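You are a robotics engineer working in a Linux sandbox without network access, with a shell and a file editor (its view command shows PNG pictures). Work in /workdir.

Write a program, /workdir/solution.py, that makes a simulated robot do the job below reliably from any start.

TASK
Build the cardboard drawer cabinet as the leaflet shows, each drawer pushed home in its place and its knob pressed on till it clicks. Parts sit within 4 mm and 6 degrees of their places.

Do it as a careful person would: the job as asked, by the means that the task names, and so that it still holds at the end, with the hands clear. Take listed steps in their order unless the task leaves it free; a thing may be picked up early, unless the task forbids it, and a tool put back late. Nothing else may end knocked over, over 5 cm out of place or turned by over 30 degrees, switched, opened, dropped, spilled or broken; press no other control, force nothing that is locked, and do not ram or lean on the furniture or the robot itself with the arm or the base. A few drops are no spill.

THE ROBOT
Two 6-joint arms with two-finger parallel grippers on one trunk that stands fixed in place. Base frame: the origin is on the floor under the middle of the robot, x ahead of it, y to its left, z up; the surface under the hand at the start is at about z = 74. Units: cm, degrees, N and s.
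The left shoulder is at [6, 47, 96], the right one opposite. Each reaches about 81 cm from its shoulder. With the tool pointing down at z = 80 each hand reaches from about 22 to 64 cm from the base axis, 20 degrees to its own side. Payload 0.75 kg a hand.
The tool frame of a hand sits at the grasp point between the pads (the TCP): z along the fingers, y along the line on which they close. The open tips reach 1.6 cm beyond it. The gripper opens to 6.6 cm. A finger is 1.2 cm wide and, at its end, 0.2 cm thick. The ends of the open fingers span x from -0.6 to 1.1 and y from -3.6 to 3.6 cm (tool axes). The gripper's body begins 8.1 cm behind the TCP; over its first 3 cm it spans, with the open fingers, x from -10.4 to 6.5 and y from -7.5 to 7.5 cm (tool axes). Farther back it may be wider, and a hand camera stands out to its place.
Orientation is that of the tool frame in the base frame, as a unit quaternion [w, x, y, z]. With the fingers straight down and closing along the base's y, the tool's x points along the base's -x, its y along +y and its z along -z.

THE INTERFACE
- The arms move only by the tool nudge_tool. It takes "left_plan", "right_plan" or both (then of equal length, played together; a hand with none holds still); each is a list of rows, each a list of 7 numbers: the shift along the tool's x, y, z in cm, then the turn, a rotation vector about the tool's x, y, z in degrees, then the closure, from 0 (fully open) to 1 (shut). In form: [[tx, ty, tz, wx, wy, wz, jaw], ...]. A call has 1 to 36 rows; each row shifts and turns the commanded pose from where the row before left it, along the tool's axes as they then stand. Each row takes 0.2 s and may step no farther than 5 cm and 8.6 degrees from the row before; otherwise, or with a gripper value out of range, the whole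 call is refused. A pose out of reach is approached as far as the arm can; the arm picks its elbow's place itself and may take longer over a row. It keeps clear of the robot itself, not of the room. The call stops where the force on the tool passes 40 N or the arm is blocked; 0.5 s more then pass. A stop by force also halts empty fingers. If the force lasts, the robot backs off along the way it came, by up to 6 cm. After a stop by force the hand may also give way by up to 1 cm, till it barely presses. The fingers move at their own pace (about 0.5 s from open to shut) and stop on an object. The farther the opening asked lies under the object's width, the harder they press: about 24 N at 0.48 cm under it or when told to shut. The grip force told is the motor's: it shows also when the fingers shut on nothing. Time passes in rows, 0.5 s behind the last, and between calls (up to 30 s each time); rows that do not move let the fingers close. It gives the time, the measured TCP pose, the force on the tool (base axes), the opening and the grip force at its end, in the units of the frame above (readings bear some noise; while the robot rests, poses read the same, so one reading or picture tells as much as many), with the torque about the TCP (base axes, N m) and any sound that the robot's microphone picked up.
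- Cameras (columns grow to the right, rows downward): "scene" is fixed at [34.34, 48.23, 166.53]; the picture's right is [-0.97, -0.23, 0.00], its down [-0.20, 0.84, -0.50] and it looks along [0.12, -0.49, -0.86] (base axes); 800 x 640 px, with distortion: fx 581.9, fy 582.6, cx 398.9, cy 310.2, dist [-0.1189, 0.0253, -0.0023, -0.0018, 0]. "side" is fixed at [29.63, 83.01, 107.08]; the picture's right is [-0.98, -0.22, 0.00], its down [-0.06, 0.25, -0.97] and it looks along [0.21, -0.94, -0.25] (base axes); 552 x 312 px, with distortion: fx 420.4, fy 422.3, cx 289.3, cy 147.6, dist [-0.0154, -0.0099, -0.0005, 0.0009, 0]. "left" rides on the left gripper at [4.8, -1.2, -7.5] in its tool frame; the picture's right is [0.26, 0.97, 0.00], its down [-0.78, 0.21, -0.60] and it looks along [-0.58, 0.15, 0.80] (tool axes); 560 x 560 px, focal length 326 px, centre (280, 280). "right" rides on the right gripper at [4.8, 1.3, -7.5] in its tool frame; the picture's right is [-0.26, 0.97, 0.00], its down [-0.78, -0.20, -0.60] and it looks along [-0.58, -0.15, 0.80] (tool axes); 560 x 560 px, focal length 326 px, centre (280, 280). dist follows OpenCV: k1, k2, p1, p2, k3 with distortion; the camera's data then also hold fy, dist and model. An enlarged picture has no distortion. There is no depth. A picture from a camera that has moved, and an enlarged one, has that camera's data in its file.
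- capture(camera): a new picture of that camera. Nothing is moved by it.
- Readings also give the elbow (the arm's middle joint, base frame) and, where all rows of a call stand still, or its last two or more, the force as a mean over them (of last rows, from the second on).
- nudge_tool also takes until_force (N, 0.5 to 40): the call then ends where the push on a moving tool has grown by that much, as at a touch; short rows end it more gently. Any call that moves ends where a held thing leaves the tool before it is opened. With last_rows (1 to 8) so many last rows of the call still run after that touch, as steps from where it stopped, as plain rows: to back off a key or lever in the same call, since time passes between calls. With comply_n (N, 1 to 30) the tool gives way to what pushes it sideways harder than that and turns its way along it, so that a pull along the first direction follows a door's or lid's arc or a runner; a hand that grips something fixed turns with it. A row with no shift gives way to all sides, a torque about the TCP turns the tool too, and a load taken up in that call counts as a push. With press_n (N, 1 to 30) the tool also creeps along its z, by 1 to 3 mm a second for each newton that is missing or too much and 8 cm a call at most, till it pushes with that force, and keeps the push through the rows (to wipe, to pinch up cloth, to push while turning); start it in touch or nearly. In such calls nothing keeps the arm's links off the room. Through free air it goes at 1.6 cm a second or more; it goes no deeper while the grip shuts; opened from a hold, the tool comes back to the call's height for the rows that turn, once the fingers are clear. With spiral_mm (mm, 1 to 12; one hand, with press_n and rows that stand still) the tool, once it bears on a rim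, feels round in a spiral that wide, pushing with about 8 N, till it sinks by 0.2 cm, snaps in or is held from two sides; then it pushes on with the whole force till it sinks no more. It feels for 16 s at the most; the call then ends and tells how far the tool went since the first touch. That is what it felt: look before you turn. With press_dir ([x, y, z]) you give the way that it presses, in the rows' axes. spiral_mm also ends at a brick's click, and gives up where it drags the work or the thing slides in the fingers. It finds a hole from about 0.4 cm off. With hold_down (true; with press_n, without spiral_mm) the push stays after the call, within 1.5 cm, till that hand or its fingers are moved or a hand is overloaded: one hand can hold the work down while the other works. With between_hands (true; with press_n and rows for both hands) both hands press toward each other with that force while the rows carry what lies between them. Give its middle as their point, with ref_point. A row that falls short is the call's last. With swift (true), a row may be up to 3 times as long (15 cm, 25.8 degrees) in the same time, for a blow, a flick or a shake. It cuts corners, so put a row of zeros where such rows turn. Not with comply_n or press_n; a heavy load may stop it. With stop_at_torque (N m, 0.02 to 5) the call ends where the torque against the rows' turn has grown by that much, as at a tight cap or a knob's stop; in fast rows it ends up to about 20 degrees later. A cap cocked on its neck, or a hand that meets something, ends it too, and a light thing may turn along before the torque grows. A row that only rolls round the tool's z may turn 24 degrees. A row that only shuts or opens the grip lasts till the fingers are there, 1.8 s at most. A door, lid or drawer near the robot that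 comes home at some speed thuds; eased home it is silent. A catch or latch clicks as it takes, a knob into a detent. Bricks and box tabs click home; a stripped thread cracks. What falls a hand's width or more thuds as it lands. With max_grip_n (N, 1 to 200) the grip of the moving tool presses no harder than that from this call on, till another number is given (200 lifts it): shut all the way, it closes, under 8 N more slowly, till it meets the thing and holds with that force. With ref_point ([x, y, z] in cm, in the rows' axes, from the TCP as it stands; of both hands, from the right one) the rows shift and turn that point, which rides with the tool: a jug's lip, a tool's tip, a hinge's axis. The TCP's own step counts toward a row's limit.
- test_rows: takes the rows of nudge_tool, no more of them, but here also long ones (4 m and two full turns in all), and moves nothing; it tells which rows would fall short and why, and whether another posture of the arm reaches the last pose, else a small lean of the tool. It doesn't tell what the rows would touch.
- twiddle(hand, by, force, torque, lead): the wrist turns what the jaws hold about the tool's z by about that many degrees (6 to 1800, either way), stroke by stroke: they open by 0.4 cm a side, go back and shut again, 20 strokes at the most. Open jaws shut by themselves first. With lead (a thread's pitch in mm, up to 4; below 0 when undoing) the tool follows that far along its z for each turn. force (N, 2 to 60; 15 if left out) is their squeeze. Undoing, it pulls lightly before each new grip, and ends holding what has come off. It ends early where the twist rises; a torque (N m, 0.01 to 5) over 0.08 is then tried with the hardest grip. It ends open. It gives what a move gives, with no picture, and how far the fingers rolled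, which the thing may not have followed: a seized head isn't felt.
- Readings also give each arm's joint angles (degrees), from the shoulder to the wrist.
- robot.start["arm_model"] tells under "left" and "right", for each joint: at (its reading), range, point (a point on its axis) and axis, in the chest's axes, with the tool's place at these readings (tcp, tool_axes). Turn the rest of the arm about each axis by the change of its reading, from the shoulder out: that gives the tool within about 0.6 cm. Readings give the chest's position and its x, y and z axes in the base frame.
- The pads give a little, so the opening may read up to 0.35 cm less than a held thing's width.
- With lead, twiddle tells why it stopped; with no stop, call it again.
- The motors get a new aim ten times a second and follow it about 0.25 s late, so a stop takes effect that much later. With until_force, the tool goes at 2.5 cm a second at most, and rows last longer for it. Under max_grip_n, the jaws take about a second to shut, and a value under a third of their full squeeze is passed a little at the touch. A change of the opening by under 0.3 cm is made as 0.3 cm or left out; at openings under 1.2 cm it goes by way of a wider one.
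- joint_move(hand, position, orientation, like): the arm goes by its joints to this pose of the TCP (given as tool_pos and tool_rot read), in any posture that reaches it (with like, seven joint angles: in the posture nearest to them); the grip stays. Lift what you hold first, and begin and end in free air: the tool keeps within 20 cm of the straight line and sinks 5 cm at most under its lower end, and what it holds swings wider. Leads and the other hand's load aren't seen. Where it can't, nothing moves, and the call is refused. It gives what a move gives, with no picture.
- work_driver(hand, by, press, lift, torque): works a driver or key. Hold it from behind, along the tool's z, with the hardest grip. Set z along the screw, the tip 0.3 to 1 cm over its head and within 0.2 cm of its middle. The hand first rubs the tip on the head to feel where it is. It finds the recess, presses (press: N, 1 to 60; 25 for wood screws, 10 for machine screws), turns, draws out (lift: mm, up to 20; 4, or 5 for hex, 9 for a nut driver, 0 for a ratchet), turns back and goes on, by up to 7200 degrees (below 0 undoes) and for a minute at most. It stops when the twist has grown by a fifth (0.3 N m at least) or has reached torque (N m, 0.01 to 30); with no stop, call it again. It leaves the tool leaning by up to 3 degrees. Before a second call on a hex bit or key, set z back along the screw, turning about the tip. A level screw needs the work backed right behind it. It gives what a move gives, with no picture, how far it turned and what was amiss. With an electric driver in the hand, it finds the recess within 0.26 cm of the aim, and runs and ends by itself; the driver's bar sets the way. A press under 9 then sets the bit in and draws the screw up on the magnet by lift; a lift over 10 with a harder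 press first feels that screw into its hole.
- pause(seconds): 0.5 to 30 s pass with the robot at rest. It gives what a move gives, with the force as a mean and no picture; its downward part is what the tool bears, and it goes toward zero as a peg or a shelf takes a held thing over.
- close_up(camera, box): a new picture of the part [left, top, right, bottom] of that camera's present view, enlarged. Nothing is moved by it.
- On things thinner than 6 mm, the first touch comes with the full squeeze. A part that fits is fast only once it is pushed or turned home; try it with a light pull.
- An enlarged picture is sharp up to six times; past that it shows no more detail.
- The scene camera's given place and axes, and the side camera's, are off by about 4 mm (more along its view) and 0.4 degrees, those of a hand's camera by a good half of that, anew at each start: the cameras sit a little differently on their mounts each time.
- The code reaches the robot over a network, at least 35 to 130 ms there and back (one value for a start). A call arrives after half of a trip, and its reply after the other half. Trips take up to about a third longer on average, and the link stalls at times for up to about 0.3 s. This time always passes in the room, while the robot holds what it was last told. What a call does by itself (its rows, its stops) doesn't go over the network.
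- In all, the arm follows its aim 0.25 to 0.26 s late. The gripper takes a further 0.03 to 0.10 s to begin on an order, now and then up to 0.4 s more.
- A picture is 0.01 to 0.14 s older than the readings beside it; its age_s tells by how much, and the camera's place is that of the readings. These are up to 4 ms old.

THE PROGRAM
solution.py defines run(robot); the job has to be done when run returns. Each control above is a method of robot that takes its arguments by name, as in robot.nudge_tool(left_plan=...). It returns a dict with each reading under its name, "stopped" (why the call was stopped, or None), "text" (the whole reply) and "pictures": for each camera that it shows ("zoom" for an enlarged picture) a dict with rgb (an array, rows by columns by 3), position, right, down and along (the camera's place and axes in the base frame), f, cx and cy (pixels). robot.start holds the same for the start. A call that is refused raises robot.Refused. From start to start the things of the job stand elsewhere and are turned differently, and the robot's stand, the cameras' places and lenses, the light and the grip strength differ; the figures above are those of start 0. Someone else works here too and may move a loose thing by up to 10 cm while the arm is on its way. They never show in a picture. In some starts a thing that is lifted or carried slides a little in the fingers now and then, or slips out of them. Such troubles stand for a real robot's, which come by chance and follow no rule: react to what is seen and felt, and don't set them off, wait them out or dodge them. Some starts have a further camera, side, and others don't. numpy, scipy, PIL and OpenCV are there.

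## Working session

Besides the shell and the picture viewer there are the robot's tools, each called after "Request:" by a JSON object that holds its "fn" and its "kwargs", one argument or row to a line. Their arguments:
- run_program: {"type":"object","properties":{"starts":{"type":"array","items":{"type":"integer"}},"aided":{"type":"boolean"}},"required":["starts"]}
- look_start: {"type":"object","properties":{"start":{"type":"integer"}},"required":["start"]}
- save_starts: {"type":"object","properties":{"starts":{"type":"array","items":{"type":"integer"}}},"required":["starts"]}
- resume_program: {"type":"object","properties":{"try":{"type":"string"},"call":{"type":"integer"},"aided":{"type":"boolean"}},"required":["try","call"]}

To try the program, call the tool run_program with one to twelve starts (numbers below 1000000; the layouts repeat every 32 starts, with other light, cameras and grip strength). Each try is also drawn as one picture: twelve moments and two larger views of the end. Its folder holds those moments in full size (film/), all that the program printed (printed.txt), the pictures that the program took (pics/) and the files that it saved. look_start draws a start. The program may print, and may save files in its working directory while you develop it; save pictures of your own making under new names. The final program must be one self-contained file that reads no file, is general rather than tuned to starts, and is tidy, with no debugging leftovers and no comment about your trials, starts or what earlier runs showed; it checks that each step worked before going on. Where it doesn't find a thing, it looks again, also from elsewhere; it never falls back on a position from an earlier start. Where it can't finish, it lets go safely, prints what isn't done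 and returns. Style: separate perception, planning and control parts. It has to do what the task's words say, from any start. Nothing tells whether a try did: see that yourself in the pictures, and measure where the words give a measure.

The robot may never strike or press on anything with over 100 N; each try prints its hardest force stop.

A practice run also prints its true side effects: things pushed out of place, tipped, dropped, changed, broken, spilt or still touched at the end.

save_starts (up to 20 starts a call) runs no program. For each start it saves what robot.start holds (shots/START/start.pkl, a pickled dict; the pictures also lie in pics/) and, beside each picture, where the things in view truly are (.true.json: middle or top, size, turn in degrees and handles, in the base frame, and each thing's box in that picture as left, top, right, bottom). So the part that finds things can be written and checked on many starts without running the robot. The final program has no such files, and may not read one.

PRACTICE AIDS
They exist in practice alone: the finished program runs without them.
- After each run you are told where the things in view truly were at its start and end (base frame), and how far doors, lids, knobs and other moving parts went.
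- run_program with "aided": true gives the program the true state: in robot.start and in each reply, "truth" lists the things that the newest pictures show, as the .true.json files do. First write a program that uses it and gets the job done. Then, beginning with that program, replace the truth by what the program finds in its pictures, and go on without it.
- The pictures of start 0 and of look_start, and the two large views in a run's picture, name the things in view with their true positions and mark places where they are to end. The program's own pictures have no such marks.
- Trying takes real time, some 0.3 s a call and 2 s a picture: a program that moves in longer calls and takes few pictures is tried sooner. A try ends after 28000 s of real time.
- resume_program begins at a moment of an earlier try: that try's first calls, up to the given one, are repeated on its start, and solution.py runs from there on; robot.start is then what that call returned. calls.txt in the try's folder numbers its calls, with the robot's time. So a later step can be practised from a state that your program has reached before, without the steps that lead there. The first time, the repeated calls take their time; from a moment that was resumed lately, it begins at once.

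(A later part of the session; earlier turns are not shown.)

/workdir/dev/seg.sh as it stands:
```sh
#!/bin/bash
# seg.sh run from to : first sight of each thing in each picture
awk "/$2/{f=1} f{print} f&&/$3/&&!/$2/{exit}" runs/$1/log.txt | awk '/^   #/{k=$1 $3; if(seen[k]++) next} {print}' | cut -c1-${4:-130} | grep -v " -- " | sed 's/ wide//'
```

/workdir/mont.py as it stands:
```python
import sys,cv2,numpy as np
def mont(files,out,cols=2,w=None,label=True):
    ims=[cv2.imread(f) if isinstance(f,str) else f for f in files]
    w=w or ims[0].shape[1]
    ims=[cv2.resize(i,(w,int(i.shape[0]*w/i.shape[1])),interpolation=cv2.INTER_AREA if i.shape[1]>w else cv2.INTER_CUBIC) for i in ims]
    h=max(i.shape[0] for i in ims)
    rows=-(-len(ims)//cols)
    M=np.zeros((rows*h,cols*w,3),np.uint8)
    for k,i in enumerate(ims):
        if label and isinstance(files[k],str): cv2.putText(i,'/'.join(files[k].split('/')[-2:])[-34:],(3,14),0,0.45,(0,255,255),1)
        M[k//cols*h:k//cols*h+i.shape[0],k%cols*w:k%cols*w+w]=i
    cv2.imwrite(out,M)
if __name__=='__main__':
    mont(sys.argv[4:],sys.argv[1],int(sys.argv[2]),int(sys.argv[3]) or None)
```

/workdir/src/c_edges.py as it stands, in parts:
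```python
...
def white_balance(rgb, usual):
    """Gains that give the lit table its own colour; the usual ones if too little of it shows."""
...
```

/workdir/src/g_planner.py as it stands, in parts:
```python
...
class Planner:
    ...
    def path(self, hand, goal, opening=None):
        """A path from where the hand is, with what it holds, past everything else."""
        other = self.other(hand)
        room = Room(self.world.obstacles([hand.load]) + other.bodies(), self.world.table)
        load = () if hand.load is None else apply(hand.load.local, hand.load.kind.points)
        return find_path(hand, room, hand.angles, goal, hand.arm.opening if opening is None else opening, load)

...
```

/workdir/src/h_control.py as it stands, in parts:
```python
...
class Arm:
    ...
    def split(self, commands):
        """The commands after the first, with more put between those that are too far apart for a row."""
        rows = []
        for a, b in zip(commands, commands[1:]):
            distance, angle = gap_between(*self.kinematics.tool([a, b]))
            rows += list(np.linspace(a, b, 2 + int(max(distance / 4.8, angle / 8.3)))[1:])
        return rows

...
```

```bash
cd /workdir; cat src/e_search.py src/e1_search.py
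```

```text
from d_belief import *  # dev

# =============================================================================
# Perception, part 3: the bare table
# =============================================================================


def is_teal(tones):
    return (tones[..., 1] < -0.13) & (tones[..., 1] > -0.58) & (np.abs(tones[..., 2]) < 0.2)


class Table:
    """A map of where the table's top is known to be bare."""

    CELL, CORNER, SIZE = 0.5, np.array([10.0, -80.0]), (140, 300)

    def __init__(self):
        self.cells = np.moveaxis(np.indices(self.SIZE), 0, -1) * self.CELL + self.CORNER
        self.bare = np.zeros(self.SIZE, bool)
        self.right = -60.0

    def take(self, views):
        """Marks what the views show of the table's own colour."""
        for view in views:
            points = apply(inverse(view.pose), np.pad(self.cells, ((0, 0), (0, 0), (0, 1)), constant_values=TABLE_TOP))
            pixels = view.project(points).astype(np.float32)
            seen = is_teal(cv2.remap(view.level(0), pixels, None, cv2.INTER_LINEAR)) & view.inside(pixels) & (points[..., 2] > 5)
            self.bare |= ndimage.binary_opening(seen, iterations=2)
        self.right = min(self.right, self.cells[0, self.bare.sum(0) > 20, 1].min(initial=0))

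    def index(self, points):
        return tuple(np.clip(np.rint((points[..., :2] - self.CORNER) / self.CELL).astype(int), 0, np.array(self.SIZE) - 1).T)

    def is_bare(self, points):
        return self.bare[self.index(points)]

    def footprint(self, shape, T):
        mask = np.zeros(self.SIZE, np.uint8)
        cv2.fillConvexPoly(mask, cv2.convexHull(np.column_stack(self.index(apply(T, shape.vertices))[::-1]).astype(np.int32)), 1)
        return mask > 0

    def room_at(self, obstacles):
        """For each cell how far it is from anything but bare table."""
        free = self.bare.copy()
        for shape, T in obstacles:
            free &= ~self.footprint(shape, T)
        return ndimage.distance_transform_edt(free) * self.CELL

    def free_spots(self, obstacles, radius):
        room = self.room_at(obstacles)
        good = (room > radius) & (self.cells[..., 0] < 62) & (np.abs(self.cells[..., 1]) < 55)
        spots = []
        for spot in self.cells[good][np.argsort(-room[good], kind="stable")]:
            if all(np.linalg.norm(spot - other) > 6 for other in spots):
                spots.append(spot)
        return spots[:14]


GOOD_SUPPORT, GOOD_COLOUR, FEWEST_POINTS = 0.3, 0.3, 20


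def colour_miss(seen, paints):
    """How deep in shade a paint would be to look as bright as the seen tone, and by how many spreads its hue then differs."""
    shade = np.log(paints.mean(-1) / np.maximum(np.exp(seen[..., 0]) - 12, 4))
    wanted = shaded(paints, shade)[..., 1:]
    scatter = 0.05 + 0.04 * shade.clip(0, 1) + 0.07 * np.linalg.norm(wanted, axis=-1)
    return shade, np.linalg.norm(seen[..., 1:] - wanted, axis=-1) / scatter, scatter


def likeness(seen, paints):
    """From 0 to 1, how well tones agree with paints in any light or shade."""
    shade, miss, _ = colour_miss(seen, paints)
    return np.exp(-0.5 * ((miss / 1.8) ** 2 + (np.minimum(shade + 0.3, 0) / 0.15) ** 2 + (np.maximum(shade - 1.9, 0) / 0.4) ** 2))


def in_the_way(shape, T, bodies):
    """Those of the bodies (camera axes) that may show in front of, behind or beside the shape."""
    def cone(shape, T):
        middle = apply(T, shape.middle)
        return unit(middle), math.asin(shape.radius / np.linalg.norm(middle)) if shape.radius < np.linalg.norm(middle) else math.pi

    axis, width = cone(shape, T)
    cones = [cone(*body) for body in bodies]
    return [body for body, (other, angle) in zip(bodies, cones) if math.acos(np.clip(axis @ other, -1, 1)) < width + angle + 0.03]


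def colour_agreement(view, shape, T, blockers):
    """How well the picture has the shape's paints where the shape would show; the worst paint counts."""
    corners = view.project(apply(T, shape.vertices))
    low, high = corners.min(0).clip(0, view.size - 1), corners.max(0).clip(0, view.size - 1)
    pixels = np.stack(np.meshgrid(*np.linspace(low, high, 32).T), axis=-1).reshape(-1, 2)
    rays, back = view.rays(pixels), inverse(T)
    reach, plane = shape.cast(back[:3, 3], rays @ back[:3, :3].T)
    shows = np.flatnonzero(np.isfinite(reach) & shape.plain[plane])
    shows = shows[~hidden(rays[shows] * reach[shows, None], blockers)]
    if len(shows) < 8:
        return 0.5
    paints = shape.paints[plane[shows]]
    agreement = likeness(view.level(0)[tuple(pixels[shows].astype(int).T[::-1])], paints)
    _, group, sizes = np.unique(paints[:, 1], return_inverse=True, return_counts=True)
    return float(1 - ((sizes - np.bincount(group, agreement)) / np.maximum(sizes, 25)).max())
from e_search import *  # dev

# =============================================================================
# Perception, part 4: searching the table for a part in several views at once
# =============================================================================


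def sphere_points(count):
    k = np.arange(count) + 0.5
    z, around = 1 - 2 * k / count, k * math.pi * (3 - math.sqrt(5))
    return np.column_stack([np.sqrt(1 - z**2) * np.cos(around), np.sqrt(1 - z**2) * np.sin(around), z])


SIGHT_LINES, SKETCH_POINTS, SKETCH_DISTANCE = sphere_points(160).astype(np.float32), 90, 60.0


@functools.cache
class Sketches:
    """For each sight line, points spread over the faces and over the edges that show of a shape.
    Every third of the face points lies just outside of the outline instead."""

    def __init__(self, shape):
        self.shape, self.rng = shape, np.random.default_rng(0)
        eyes = [frame(shape.middle + SKETCH_DISTANCE * line, -line, np.cross(line, (0.3, 0.5, 0.8))) for line in SIGHT_LINES]
        self.points, self.planes, areas = map(np.array, zip(*map(self.faces, eyes)))
        self.edges = np.array([self.outline(eye) for eye in eyes], np.float32)
        self.weights = areas / areas.mean()
        self.paints, self.paint_of = np.unique(shape.paints, axis=0, return_inverse=True)

    def spread_over(self, items):
        return self.rng.permutation(items[np.linspace(0, len(items) - 1, SKETCH_POINTS).astype(int)])

    def faces(self, eye):
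        corners, rim = apply(inverse(eye), self.shape.vertices), min(0.4 * self.shape.radius, 1.0) / SKETCH_DISTANCE
        low, high = (corners[:, :2] / corners[:, 2:]).min(0) - rim, (corners[:, :2] / corners[:, 2:]).max(0) + rim
        grid = (np.indices((26, 26)).reshape(2, -1).T + self.rng.uniform(size=(26 * 26, 2))) / 26
        rays = np.pad(low + grid * (high - low), ((0, 0), (0, 1)), constant_values=1) @ eye[:3, :3].T
        reach, plane = self.shape.cast(eye[:3, 3], rays)
        hits, misses = np.flatnonzero(np.isfinite(reach)), np.flatnonzero(np.isinf(reach))
        gaps, nearest = cKDTree(rays[hits]).query(rays[misses])
        reach[misses], plane[misses] = reach[hits[nearest]], plane[hits[nearest]]
        chosen = self.spread_over(hits)
        chosen[2::3] = self.rng.choice(misses[gaps < 1.3 * rim], SKETCH_POINTS // 3)
        return np.float32(eye[:3, 3] + rays[chosen] * reach[chosen, None]), plane[chosen], np.prod(high - low) * len(hits)

    def outline(self, eye):
        ends = self.shape.ends[showing_edges(self.shape, eye[:3, 3])]
        runs = ends[:, 1] - ends[:, 0]
        lengths = np.linalg.norm(np.cross(runs, eye[:3, 2]), axis=1)
        edge = np.sort(self.rng.choice(len(ends), 500, p=lengths / lengths.sum()))
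        points = ends[edge, 0] + self.rng.uniform(0.05, 0.95, (500, 1)) * runs[edge]
        chosen = self.spread_over(np.flatnonzero(self.shape.cast(eye[:3, 3], points - eye[:3, 3], 0.02)[0] >= 1))
        return np.concatenate([points[chosen], points[chosen] + 0.1 * unit(runs[edge[chosen]])])


def paint_density(seen, paints, lit):
    """How likely tones are for paints on faces that look up (lit = 1) or aside (lit = 0)."""
    def bell(x, middle, width):
        return np.exp(-0.5 * ((x - middle) / width) ** 2) / (2.5 * width)

    shade, miss, scatter = colour_miss(seen, paints)
    brightness = 0.7 * lit * bell(shade, 0.03, 0.14) + (1 - 0.7 * lit) * bell(shade, 1.0, 0.55)
    return brightness * np.exp(-0.5 * miss**2) / (2 * math.pi * scatter**2)


def edge_maps(tones):
    """For eight directions, how much more of an edge runs that way near each pixel than is usual around there."""
    dx, dy = (cv2.Sobel(tones, cv2.CV_32F, *order, scale=1 / 8) for order in ((1, 0), (0, 1)))
    across = [np.linalg.norm(math.cos(a) * dy - math.sin(a) * dx, axis=2) for a in np.arange(8) * math.pi / 8]
    clean = [np.maximum(across[k] - 1.3 * across[(k + 4) % 8], 0) ** 2 for k in range(8)]
    near = [cv2.GaussianBlur(cv2.dilate(c / (c + 0.035**2), np.ones((3, 3))), (0, 0), 1.0) for c in clean]
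    return np.array([m - 0.6 * cv2.GaussianBlur(m, (0, 0), 8) - 0.15 for m in near])


class Evidence:
    """A view at half size that tells how much better a shape would explain its pixels than what is known so far."""

    def __init__(self, view, bodies):
        self.view, self.tones, self.ratios = view, view.level(1), {}
        self.edges, self.bare = edge_maps(self.tones), is_teal(self.tones)
        cells = np.clip((self.tones - np.float32([2.5, -1.6, -1.6])) / 0.08, 0, 39).astype(int)
        counts = np.zeros((40, 40, 40))
        np.add.at(counts, tuple(cells.reshape(-1, 3).T), 1 / (cells[..., 0].size * 0.08**3))
        self.background = ndimage.gaussian_filter(counts, (1.5, 0.6, 0.6))[tuple(np.moveaxis(cells, -1, 0))] + 0.3
        self.depth = np.full(self.tones.shape[:2], 1e4, np.float32)
        self.explain(view.arms + bodies)

    def explain(self, bodies):
        """Takes in things (base frame) that are known to be there."""
        back, (rows, columns) = inverse(self.view.pose), self.depth.shape
        pixels = np.moveaxis(np.indices(self.depth[::2, ::2].shape)[::-1], 0, -1) * 4.0
        paints, normals, depth = (a.repeat(2, 0).repeat(2, 1)[:rows, :columns] for a in render(self.view, pixels, [(shape, back @ T) for shape, T in bodies]))
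        front = depth < self.depth
        self.background[front] += np.nan_to_num(paint_density(self.tones[front], paints[front], normals[front][:, 2] > 0.7))
        self.edges[:, ndimage.binary_dilation(front, iterations=2)] *= 0.4
        self.depth, self.ratios = np.minimum(self.depth, depth), {}

    def ratio(self, paint, lit):
        if (paint, lit) not in self.ratios:
            odds = paint_density(self.tones, np.float32(paint), lit) / self.background
            self.ratios[paint, lit] = np.log(np.where(self.bare, 0.1, 0.6) + 0.8 * np.minimum(odds, 50)).astype(np.float32)
        return self.ratios[paint, lit]

    def cells(self, points, poses):
        """Row, column and visibility of each pose's points, and their pixels."""
        points = points @ poses[:, :3, :3].transpose(0, 2, 1) + poses[:, None, :3, 3]
        pixels = self.view.project(points)
        u, v = np.moveaxis((pixels.clip(0, self.view.size - 2) / 2 + 0.5).astype(int), -1, 0)
        return v, u, self.view.inside(pixels) & (points[..., 2] > 2) & (points[..., 2] < self.depth[v, u] + 0.5), pixels

    def score(self, shape, poses, count):
        """The evidence for each pose of the shape from so many of its face points (with all of them, from its edges too), and the share that shows."""
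        sketches, seen = Sketches(shape), (inverse(self.view.pose) @ poses).astype(np.float32)
        line = np.argmax((inverse(seen)[:, :3, 3] - np.float32(shape.middle)) @ SIGHT_LINES.T, axis=1)
        planes = sketches.planes[line, :count]
        maps = np.array([[self.ratio(tuple(paint), lit) for lit in (0, 1)] for paint in sketches.paints])
        lit = np.take_along_axis(poses[:, 2, :3] @ shape.planes[:, :3].T > 0.7, planes, axis=1)
        v, u, shows, _ = self.cells(sketches.points[line, :count], seen)
        ratios = maps[sketches.paint_of[planes], lit.astype(int), v, u] * shows
        ratios[:, 2::3] = -1.5 * np.maximum(ratios[:, 2::3], 0)
        score = 1.5 * ratios.mean(1)
        if count == SKETCH_POINTS:
            v, u, shows, pixels = self.cells(sketches.edges[line], seen)
            runs = pixels[:, count:] - pixels[:, :count]
            way = np.rint(np.arctan2(runs[..., 1], runs[..., 0]) * 8 / math.pi).astype(int) % 8
            score += 6 * (self.edges[way, v[:, :count], u[:, :count]] * shows[:, :count]).mean(1)
        return score * np.sqrt(sketches.weights[line]), shows.mean(1)


@dataclass
class Find:
    """A thing as several views agree on it; margin is by how much it beats its look-alikes."""

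    model: Model
    pose: np.ndarray
    covariance: np.ndarray
    merit: float = -math.inf
    good: bool = False
    margin: float = math.inf


def has_room(model, T, bodies):
    """Whether the model lies above the table and clear of the bodies."""
    points, middle = apply(T, model.points), apply(T, model.shape.middle)
    if points[:, 2].min() < TABLE_TOP - 1.5:
        return False
    for shape, other in bodies:
        if np.linalg.norm(apply(other, shape.middle) - middle) < shape.radius + model.shape.radius:
            local = apply(inverse(other), (points + middle) / 2)
            if np.mean(np.all((local > shape.low - 0.3) & (local < shape.high + 0.3), axis=1)) > 0.35:
                return False
    return True


class Search:
    def __init__(self, views, bodies):
        self.views, self.bodies = views, list(bodies)
        self.evidence = [Evidence(view, self.bodies) for view in views]

    def explain(self, shape, T):
        self.bodies.append((shape, T))
        for evidence in self.evidence:
            evidence.explain([(shape, T)])

    def score(self, shape, poses, count=SKETCH_POINTS):
        batches = [np.sum([evidence.score(shape, poses[i : i + 4000], count) for evidence in self.evidence], axis=0) for i in range(0, len(poses), 4000)]
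        score, shown = np.concatenate(batches, axis=1)
        return score / np.maximum(shown, 1) ** 0.7 - 3 * np.maximum(0.4 - shown, 0)

    def may_hold(self, points):
        """Which points show in some view, and in none with the bare table behind them."""
        cells = [(evidence, *evidence.cells(points, inverse(evidence.view.pose)[None])[:3]) for evidence in self.evidence]
        return np.any([shows for *_, shows in cells], axis=0)[0] & ~np.any([shows & evidence.bare[v, u] for evidence, v, u, shows in cells], axis=0)[0]

    def guesses(self, shape, rest, low, high, count):
        """Distinct poses of the shape, resting that way between the corners low and high, that look likely."""
        rng = np.random.default_rng(0)
        pitch = float(np.clip(shape.radius / 4, 0.5, 2.0))
        spots = np.mgrid[low[0] : high[0] : pitch, low[1] : high[1] : pitch].reshape(2, -1).T
        yaws = np.arange(0, 360, 90 if shape.radius < 2 else 20 if shape.radius < 8 else 10)

        def poses(states):
            T = np.repeat(np.eye(4)[None], len(states), axis=0)
            T[:, :3, :3], T[:, :3, 3] = about(2, states[:, 3] * DEG), states[:, :3]
            return T @ rest

        def ranked(states, points):
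            return states[np.argsort(-self.score(shape, poses(states), points))]

        def distinct(states, count):
            chosen = []
            while len(chosen) < count and len(states):
                chosen.append(states[0])
                gaps = states - states[0]
                turned = np.abs((gaps[:, 3] + 180) % 360 - 180) * DEG * 0.4 * max(shape.radius - 1.6, 0)
                states = states[np.hypot(gaps[:, 0], gaps[:, 1]) + turned > 2 * pitch]
            return np.array(chosen)

        spots = np.pad(spots, ((0, 0), (0, 1)), constant_values=(TABLE_TOP + TRAY_TOP) / 2)
        spots = spots[self.may_hold(spots + apply(rest, shape.middle))]
        if len(spots) == 0:
            return np.zeros((0, 4, 4))
        states = np.column_stack([np.repeat(spots, len(yaws), axis=0), np.tile(yaws, len(spots))])
        states = ranked(ranked(states, 24)[:3000], 75)
        for scale, seeds in ((1.0, 40), (0.5, 20), (0.25, 2 * count)):
            states = distinct(states, max(seeds, count))
            tries = states[:, None] + scale * rng.normal(size=(len(states), 80, 4)) * [0.5 * pitch, 0.5 * pitch, 0.2, 8] * (np.arange(80) > 0)[:, None]
            tries[..., 2] = tries[..., 2].clip(TABLE_TOP, TRAY_TOP)
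            states = ranked(tries.reshape(-1, 4), SKETCH_POINTS)
        return poses(distinct(states, count))

    def verify(self, model, T):
        """Fits the model in view after view, the closest first."""
        def closeness(view):
            seen = apply(inverse(view.pose) @ T, shape.vertices)
            return np.mean(view.inside(view.project(seen)) & (seen[:, 2] > 2)) * view.f / max(seen[:, 2].mean(), 1)

        shape, fits, colours = model.shape, [], []
        covariance = resting_doubt(model, T, 0.6, 6, 0.25, min(40 / shape.radius, 6))
        for view in sorted((view for view in self.views if closeness(view) > 1), key=closeness, reverse=True)[:4]:
            back = inverse(view.pose)
            blockers = in_the_way(shape, back @ T, [(other, back @ at) for other, at in self.bodies + view.arms])
            noise = carried(spread(0.3, 0.7), pose(-shape.middle))
            fit = fit_shape(view, shape, back @ T, covariance + noise, blockers)
            if fit.count >= FEWEST_POINTS:
                fits.append(fit)
                colours.append(colour_agreement(view, shape, fit.pose, blockers))
                if fit.support > GOOD_SUPPORT:
                    information, pull = fit.evidence(back @ T, noise)
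                    covariance = np.linalg.inv(np.linalg.inv(covariance) + information)
                    T = moved(T, covariance @ pull)
                elif len(fits) == 1 and fit.support < GOOD_SUPPORT - 0.08:
                    break
        if not fits:
            return Find(model, T, covariance)
        support, colour = np.average([[fit.support for fit in fits], colours], axis=1, weights=[fit.count for fit in fits])
        merit = sum(fit.merit for fit in fits) + 0.5 * shape.radius * self.score(shape, T[None])[0]
        return Find(model, T, covariance, merit, support > 0.4 and colour > GOOD_COLOUR and merit > 5.5 and has_room(model, T, self.bodies))

    def find(self, model, low, high):
        """The best find between the corners, or None."""
        guesses = np.concatenate([self.guesses(model.shape, rest, low, high, 5) for rest in model.rests])
        if len(guesses) == 0:
            return None
        finds = [self.verify(model, T) for T in guesses[np.argsort(-self.score(model.shape, guesses))[:10]]]
        best = max((find for find in finds if find.good), key=lambda find: find.merit, default=None)
        if best is None or not model.lookalikes:
            return best
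        rivals = sorted([best, *(self.verify(model, best.pose @ move) for move in model.lookalikes)], key=lambda find: -find.merit)
        return replace(rivals[0], margin=rivals[0].merit - rivals[1].merit)

    def find_all(self, models, low, high):
        """Yields as many of the models as can be found, the clearest first; each one found helps to find the rest."""
        models = list(models)
        while finds := [find for model in dict.fromkeys(models) if (find := self.find(model, low, high))]:
            finds.sort(key=lambda find: -find.merit / find.model.shape.radius)
            for find in finds:
                if find is finds[0] or (find.merit > 5 * find.model.shape.radius and has_room(find.model, find.pose, self.bodies)):
                    models.remove(find.model)
                    self.explain(find.model.shape, find.pose)
                    yield find
```

```bash
cd /workdir; grep -h "^   t=" runs/014_*/log.txt runs/00[3-9]*/log.txt runs/01[0-3]*/log.txt 2>/dev/null | sed 's/t=[0-9]*//; s/[0-9.]\+/N/g' | sort | uniq -c | sort -rn | head; dev/seg.sh 014_start14 "^== deck" "route fit" | cut -c1-110 | head -30; grep -B6 "lies otherwise" runs/014_start14/log.txt | cut -c1-120; cat dev/ed.py
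```

```text
      2     right   right hand out of reach, approached as far as the arm can: row N (row N: joint N at its end (N is at the shoulder); short by N cm and N degrees)
      1     right   right hand out of reach, approached as far as the arm can: row N (row N: the arm can't take that pose from this posture; short by N cm and N degrees)
      1     right   heard: crack
== deck t=318 call=217 real=673
  route pick r w1.49 tilt15 c0.3 | fit r w1.49 tilt14 c0.1 0.1s
 pick deck  t=318 call=217 real=673
   #89 right deck s0.53 n476 c0.85 ok [-0.03  0.16  0.01] [-0.1 -0.  -0.1]
    settle 0.38 -> 0.26 in 4
   #90 right deck s0.58 n474 c0.28 NO [ 0.02  0.03 -0.01] [-0.   0.1  0. ]
!! SETBACK the deck is not where it was t=329 call=225
 visit  t=329 call=225 real=687
   #91 right deck s0.49 n476 c0.91 ok [-0.06  0.09  0.04] [0.2 0.2 0. ]
   #91 right green drawer s0.59 n322 c0.69 ok [-0.   -0.05 -0.06] [-0.3  0.4 -0.3]
   #91 right knob s0.81 n26 c0.91 ok [ 0.15 -0.05 -0.01] [-0.   1.5  0.1]
   #91 right blue drawer s0.55 n86 c0.81 ok [-0.09  0.1  -0.04] [0.2 0.  0. ]
  route pick r w1.49 tilt15 c0.2 | fit r w1.49 tilt14 c0.3 0.1s
 pick deck  t=332 call=227 real=691
   #92 right deck s0.64 n493 c0.83 ok [ 0.12  0.14 -0.02] [ 0.  -0.2 -0.1]
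    settle 0.30 -> 0.09 in 1
   #93 right deck s0.66 n494 c0.82 ok [ 0.02  0.03 -0.  ] [-0.1 -0.  -0. ]
    settle 0.09 -> 0.09 in 0
  close_on right deck  t=343 call=233 real=703
    shut 1.37 of 1.49 off [-0.    0.    0.04]
   #94 right deck(held) s0.56 n492 c0.73 ok [-0.04 -0.07  0.04] [-0.   1.1  0.1]
  route fit r w1.49 tilt15 c0.3 0.1s
 pick wall  t=375 call=266 real=778
   #110 left wall wide s0.57 n202 c0.84 ok [-0.13  0.14  0.03] [-0.4  0.6 -0.1]
   #110 left wall wide s0.35 n161 c0.41 ok [-0.3  -0.05  0.02] [-0.1  0.7  1.3]
      surprise 45
   #110 left wall wide s0.58 n188 c0.51 ok [-0.11 -0.99  1.04] [-0.9 -2.8  1.5]
   #110 left wall wide s0.55 n140 c0.73 ok [ 0.05 -0.02  0.06] [-0.1  0.1 -0.3]
!! SETBACK the wall lies otherwise than it seemed t=381 call=268
def sub(f,a,b,n=1):
    f=f if f.startswith('/') else '/workdir/src/'+f
    s=open(f).read(); assert a in s,(f,a); open(f,'w').write(s.replace(a,b,n))
def cut(f,a,b,new=''):
    f=f if f.startswith('/') else '/workdir/src/'+f
    s=open(f).read(); i=s.index(a); j=len(s) if b is None else s.index(b,i); open(f,'w').write(s[:i]+new+s[j:])
```

```bash
cd /workdir; python mont.py v/m.png 2 640 runs/014_start14/o/{090,110}.jpg; grep -n "out of reach" runs/014*/log.txt | cut -c1-260
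```

```text
runs/014_start0/log.txt:1056:   t=798 right   right hand out of reach, approached as far as the arm can: row 7 (row 7: the arm can't take that pose from this posture; short by 1.4 cm and 6.0 degrees)
runs/014_start0/log.txt:1057:   t=801 right   right hand out of reach, approached as far as the arm can: row 10 (row 10: joint 5 at its end (1 is at the shoulder); short by 0.8 cm and 1.0 degrees)
runs/014_start0/log.txt:1058:   t=802 right   right hand out of reach, approached as far as the arm can: row 1 (row 1: joint 5 at its end (1 is at the shoulder); short by 3.3 cm and 5.0 degrees)
```

View /workdir/v/m.png

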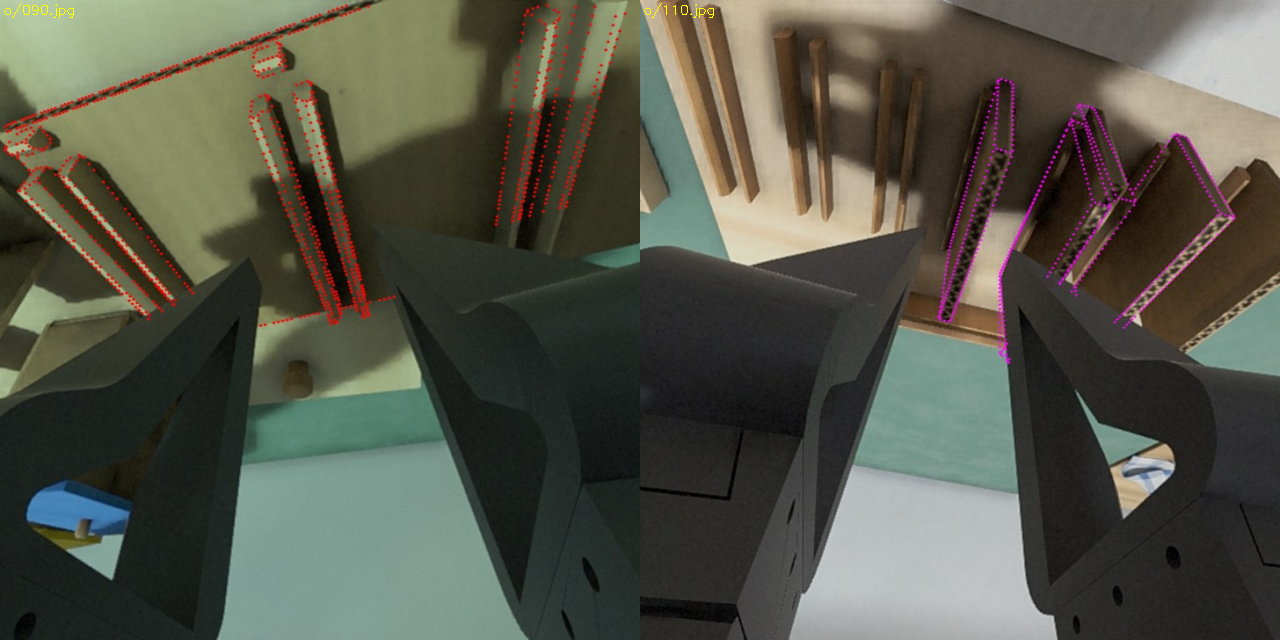

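```bash
cd /workdir; cat > dev/wb.py <<'E'
import sys,glob; sys.path.insert(0,'/workdir/src')
from c_edges import *
np.set_printoptions(precision=2,suppress=True)
for run,cam in (('014_start14','right'),('014_start12','left'),('014_start0','right')):
    out=[]
    for f in sorted(glob.glob('/workdir/runs/%s/pics/*_%s.png'%(run,cam))):
        rgb=cv2.imread(f)[:,:,::-1]; g=white_balance(rgb,None)
        m=rgb.reshape(-1,3).mean(0)
        x=slice(0,60) if cam=='left' else slice(0,60)
        fin=np.median(np.concatenate([rgb[330:400,:40].reshape(-1,3),rgb[420:500,-60:].reshape(-1,3)]),axis=0)
        if g is not None: out.append([int(f.split('/')[-1][:3]),g[1],np.log(g[0]/g[1]),np.log(g[2]/g[1]),np.log(m[0]/m[1]),np.log(m[2]/m[1]),np.log(fin[0]/fin[1]),np.log(fin[2]/fin[1]),fin[1]])
    out=np.array(out); print(run,cam,len(out)); print(np.percentile(out[:,1:],[0,10,50,90,100],axis=0)); print(np.corrcoef(out[:,2:8].T)[:2])
E
OMP_NUM_THREADS=1 python dev/wb.py
```

```text
014_start14 right 65
[[ 0.68 -0.18 -0.21 -0.18 -0.22 -0.22 -0.05 15.  ]
 [ 0.75  0.06 -0.11 -0.12 -0.13 -0.17  0.   19.  ]
 [ 0.82  0.08 -0.09 -0.1  -0.04 -0.15  0.07 26.  ]
 [ 0.92  0.1  -0.09 -0.02 -0.02 -0.1   0.15 43.6 ]
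 [ 1.08  0.11 -0.09  0.05  0.05 -0.04  0.17 92.  ]]
[[ 1.    0.95 -0.33  0.22  0.1  -0.02]
 [ 0.95  1.   -0.39  0.27  0.17  0.02]]
014_start12 left 69
[[  0.85  -0.04  -0.01  -0.09  -0.31  -0.35  -0.6    9.  ]
 [  1.    -0.02   0.    -0.02  -0.24  -0.33  -0.22  13.  ]
 [  1.08  -0.01   0.01   0.07  -0.17   0.1   -0.13  21.  ]
 [  1.15  -0.01   0.02   0.15  -0.14   0.14  -0.04 112.  ]
 [  1.25   0.01   0.03   0.19  -0.1    0.37   0.05 127.  ]]
[[ 1.    0.42 -0.02  0.14 -0.02  0.04]
 [ 0.42  1.    0.4  -0.12 -0.2  -0.07]]
014_start0 right 80
[[ 0.53 -0.07 -0.07 -0.12 -0.21 -0.04 -0.15 14.  ]
 [ 0.6  -0.05 -0.07 -0.03 -0.15 -0.03 -0.06 17.9 ]
 [ 0.92 -0.01 -0.05  0.01 -0.1   0.    0.   24.  ]
 [ 1.02  0.01 -0.04  0.07 -0.03  0.05  0.07 50.2 ]
 [ 1.14  0.05 -0.03  0.13 -0.01  0.1   0.12 80.5 ]]
[[ 1.    0.89  0.28 -0.58  0.16 -0.25]
 [ 0.89  1.    0.4  -0.6   0.11 -0.24]]
```

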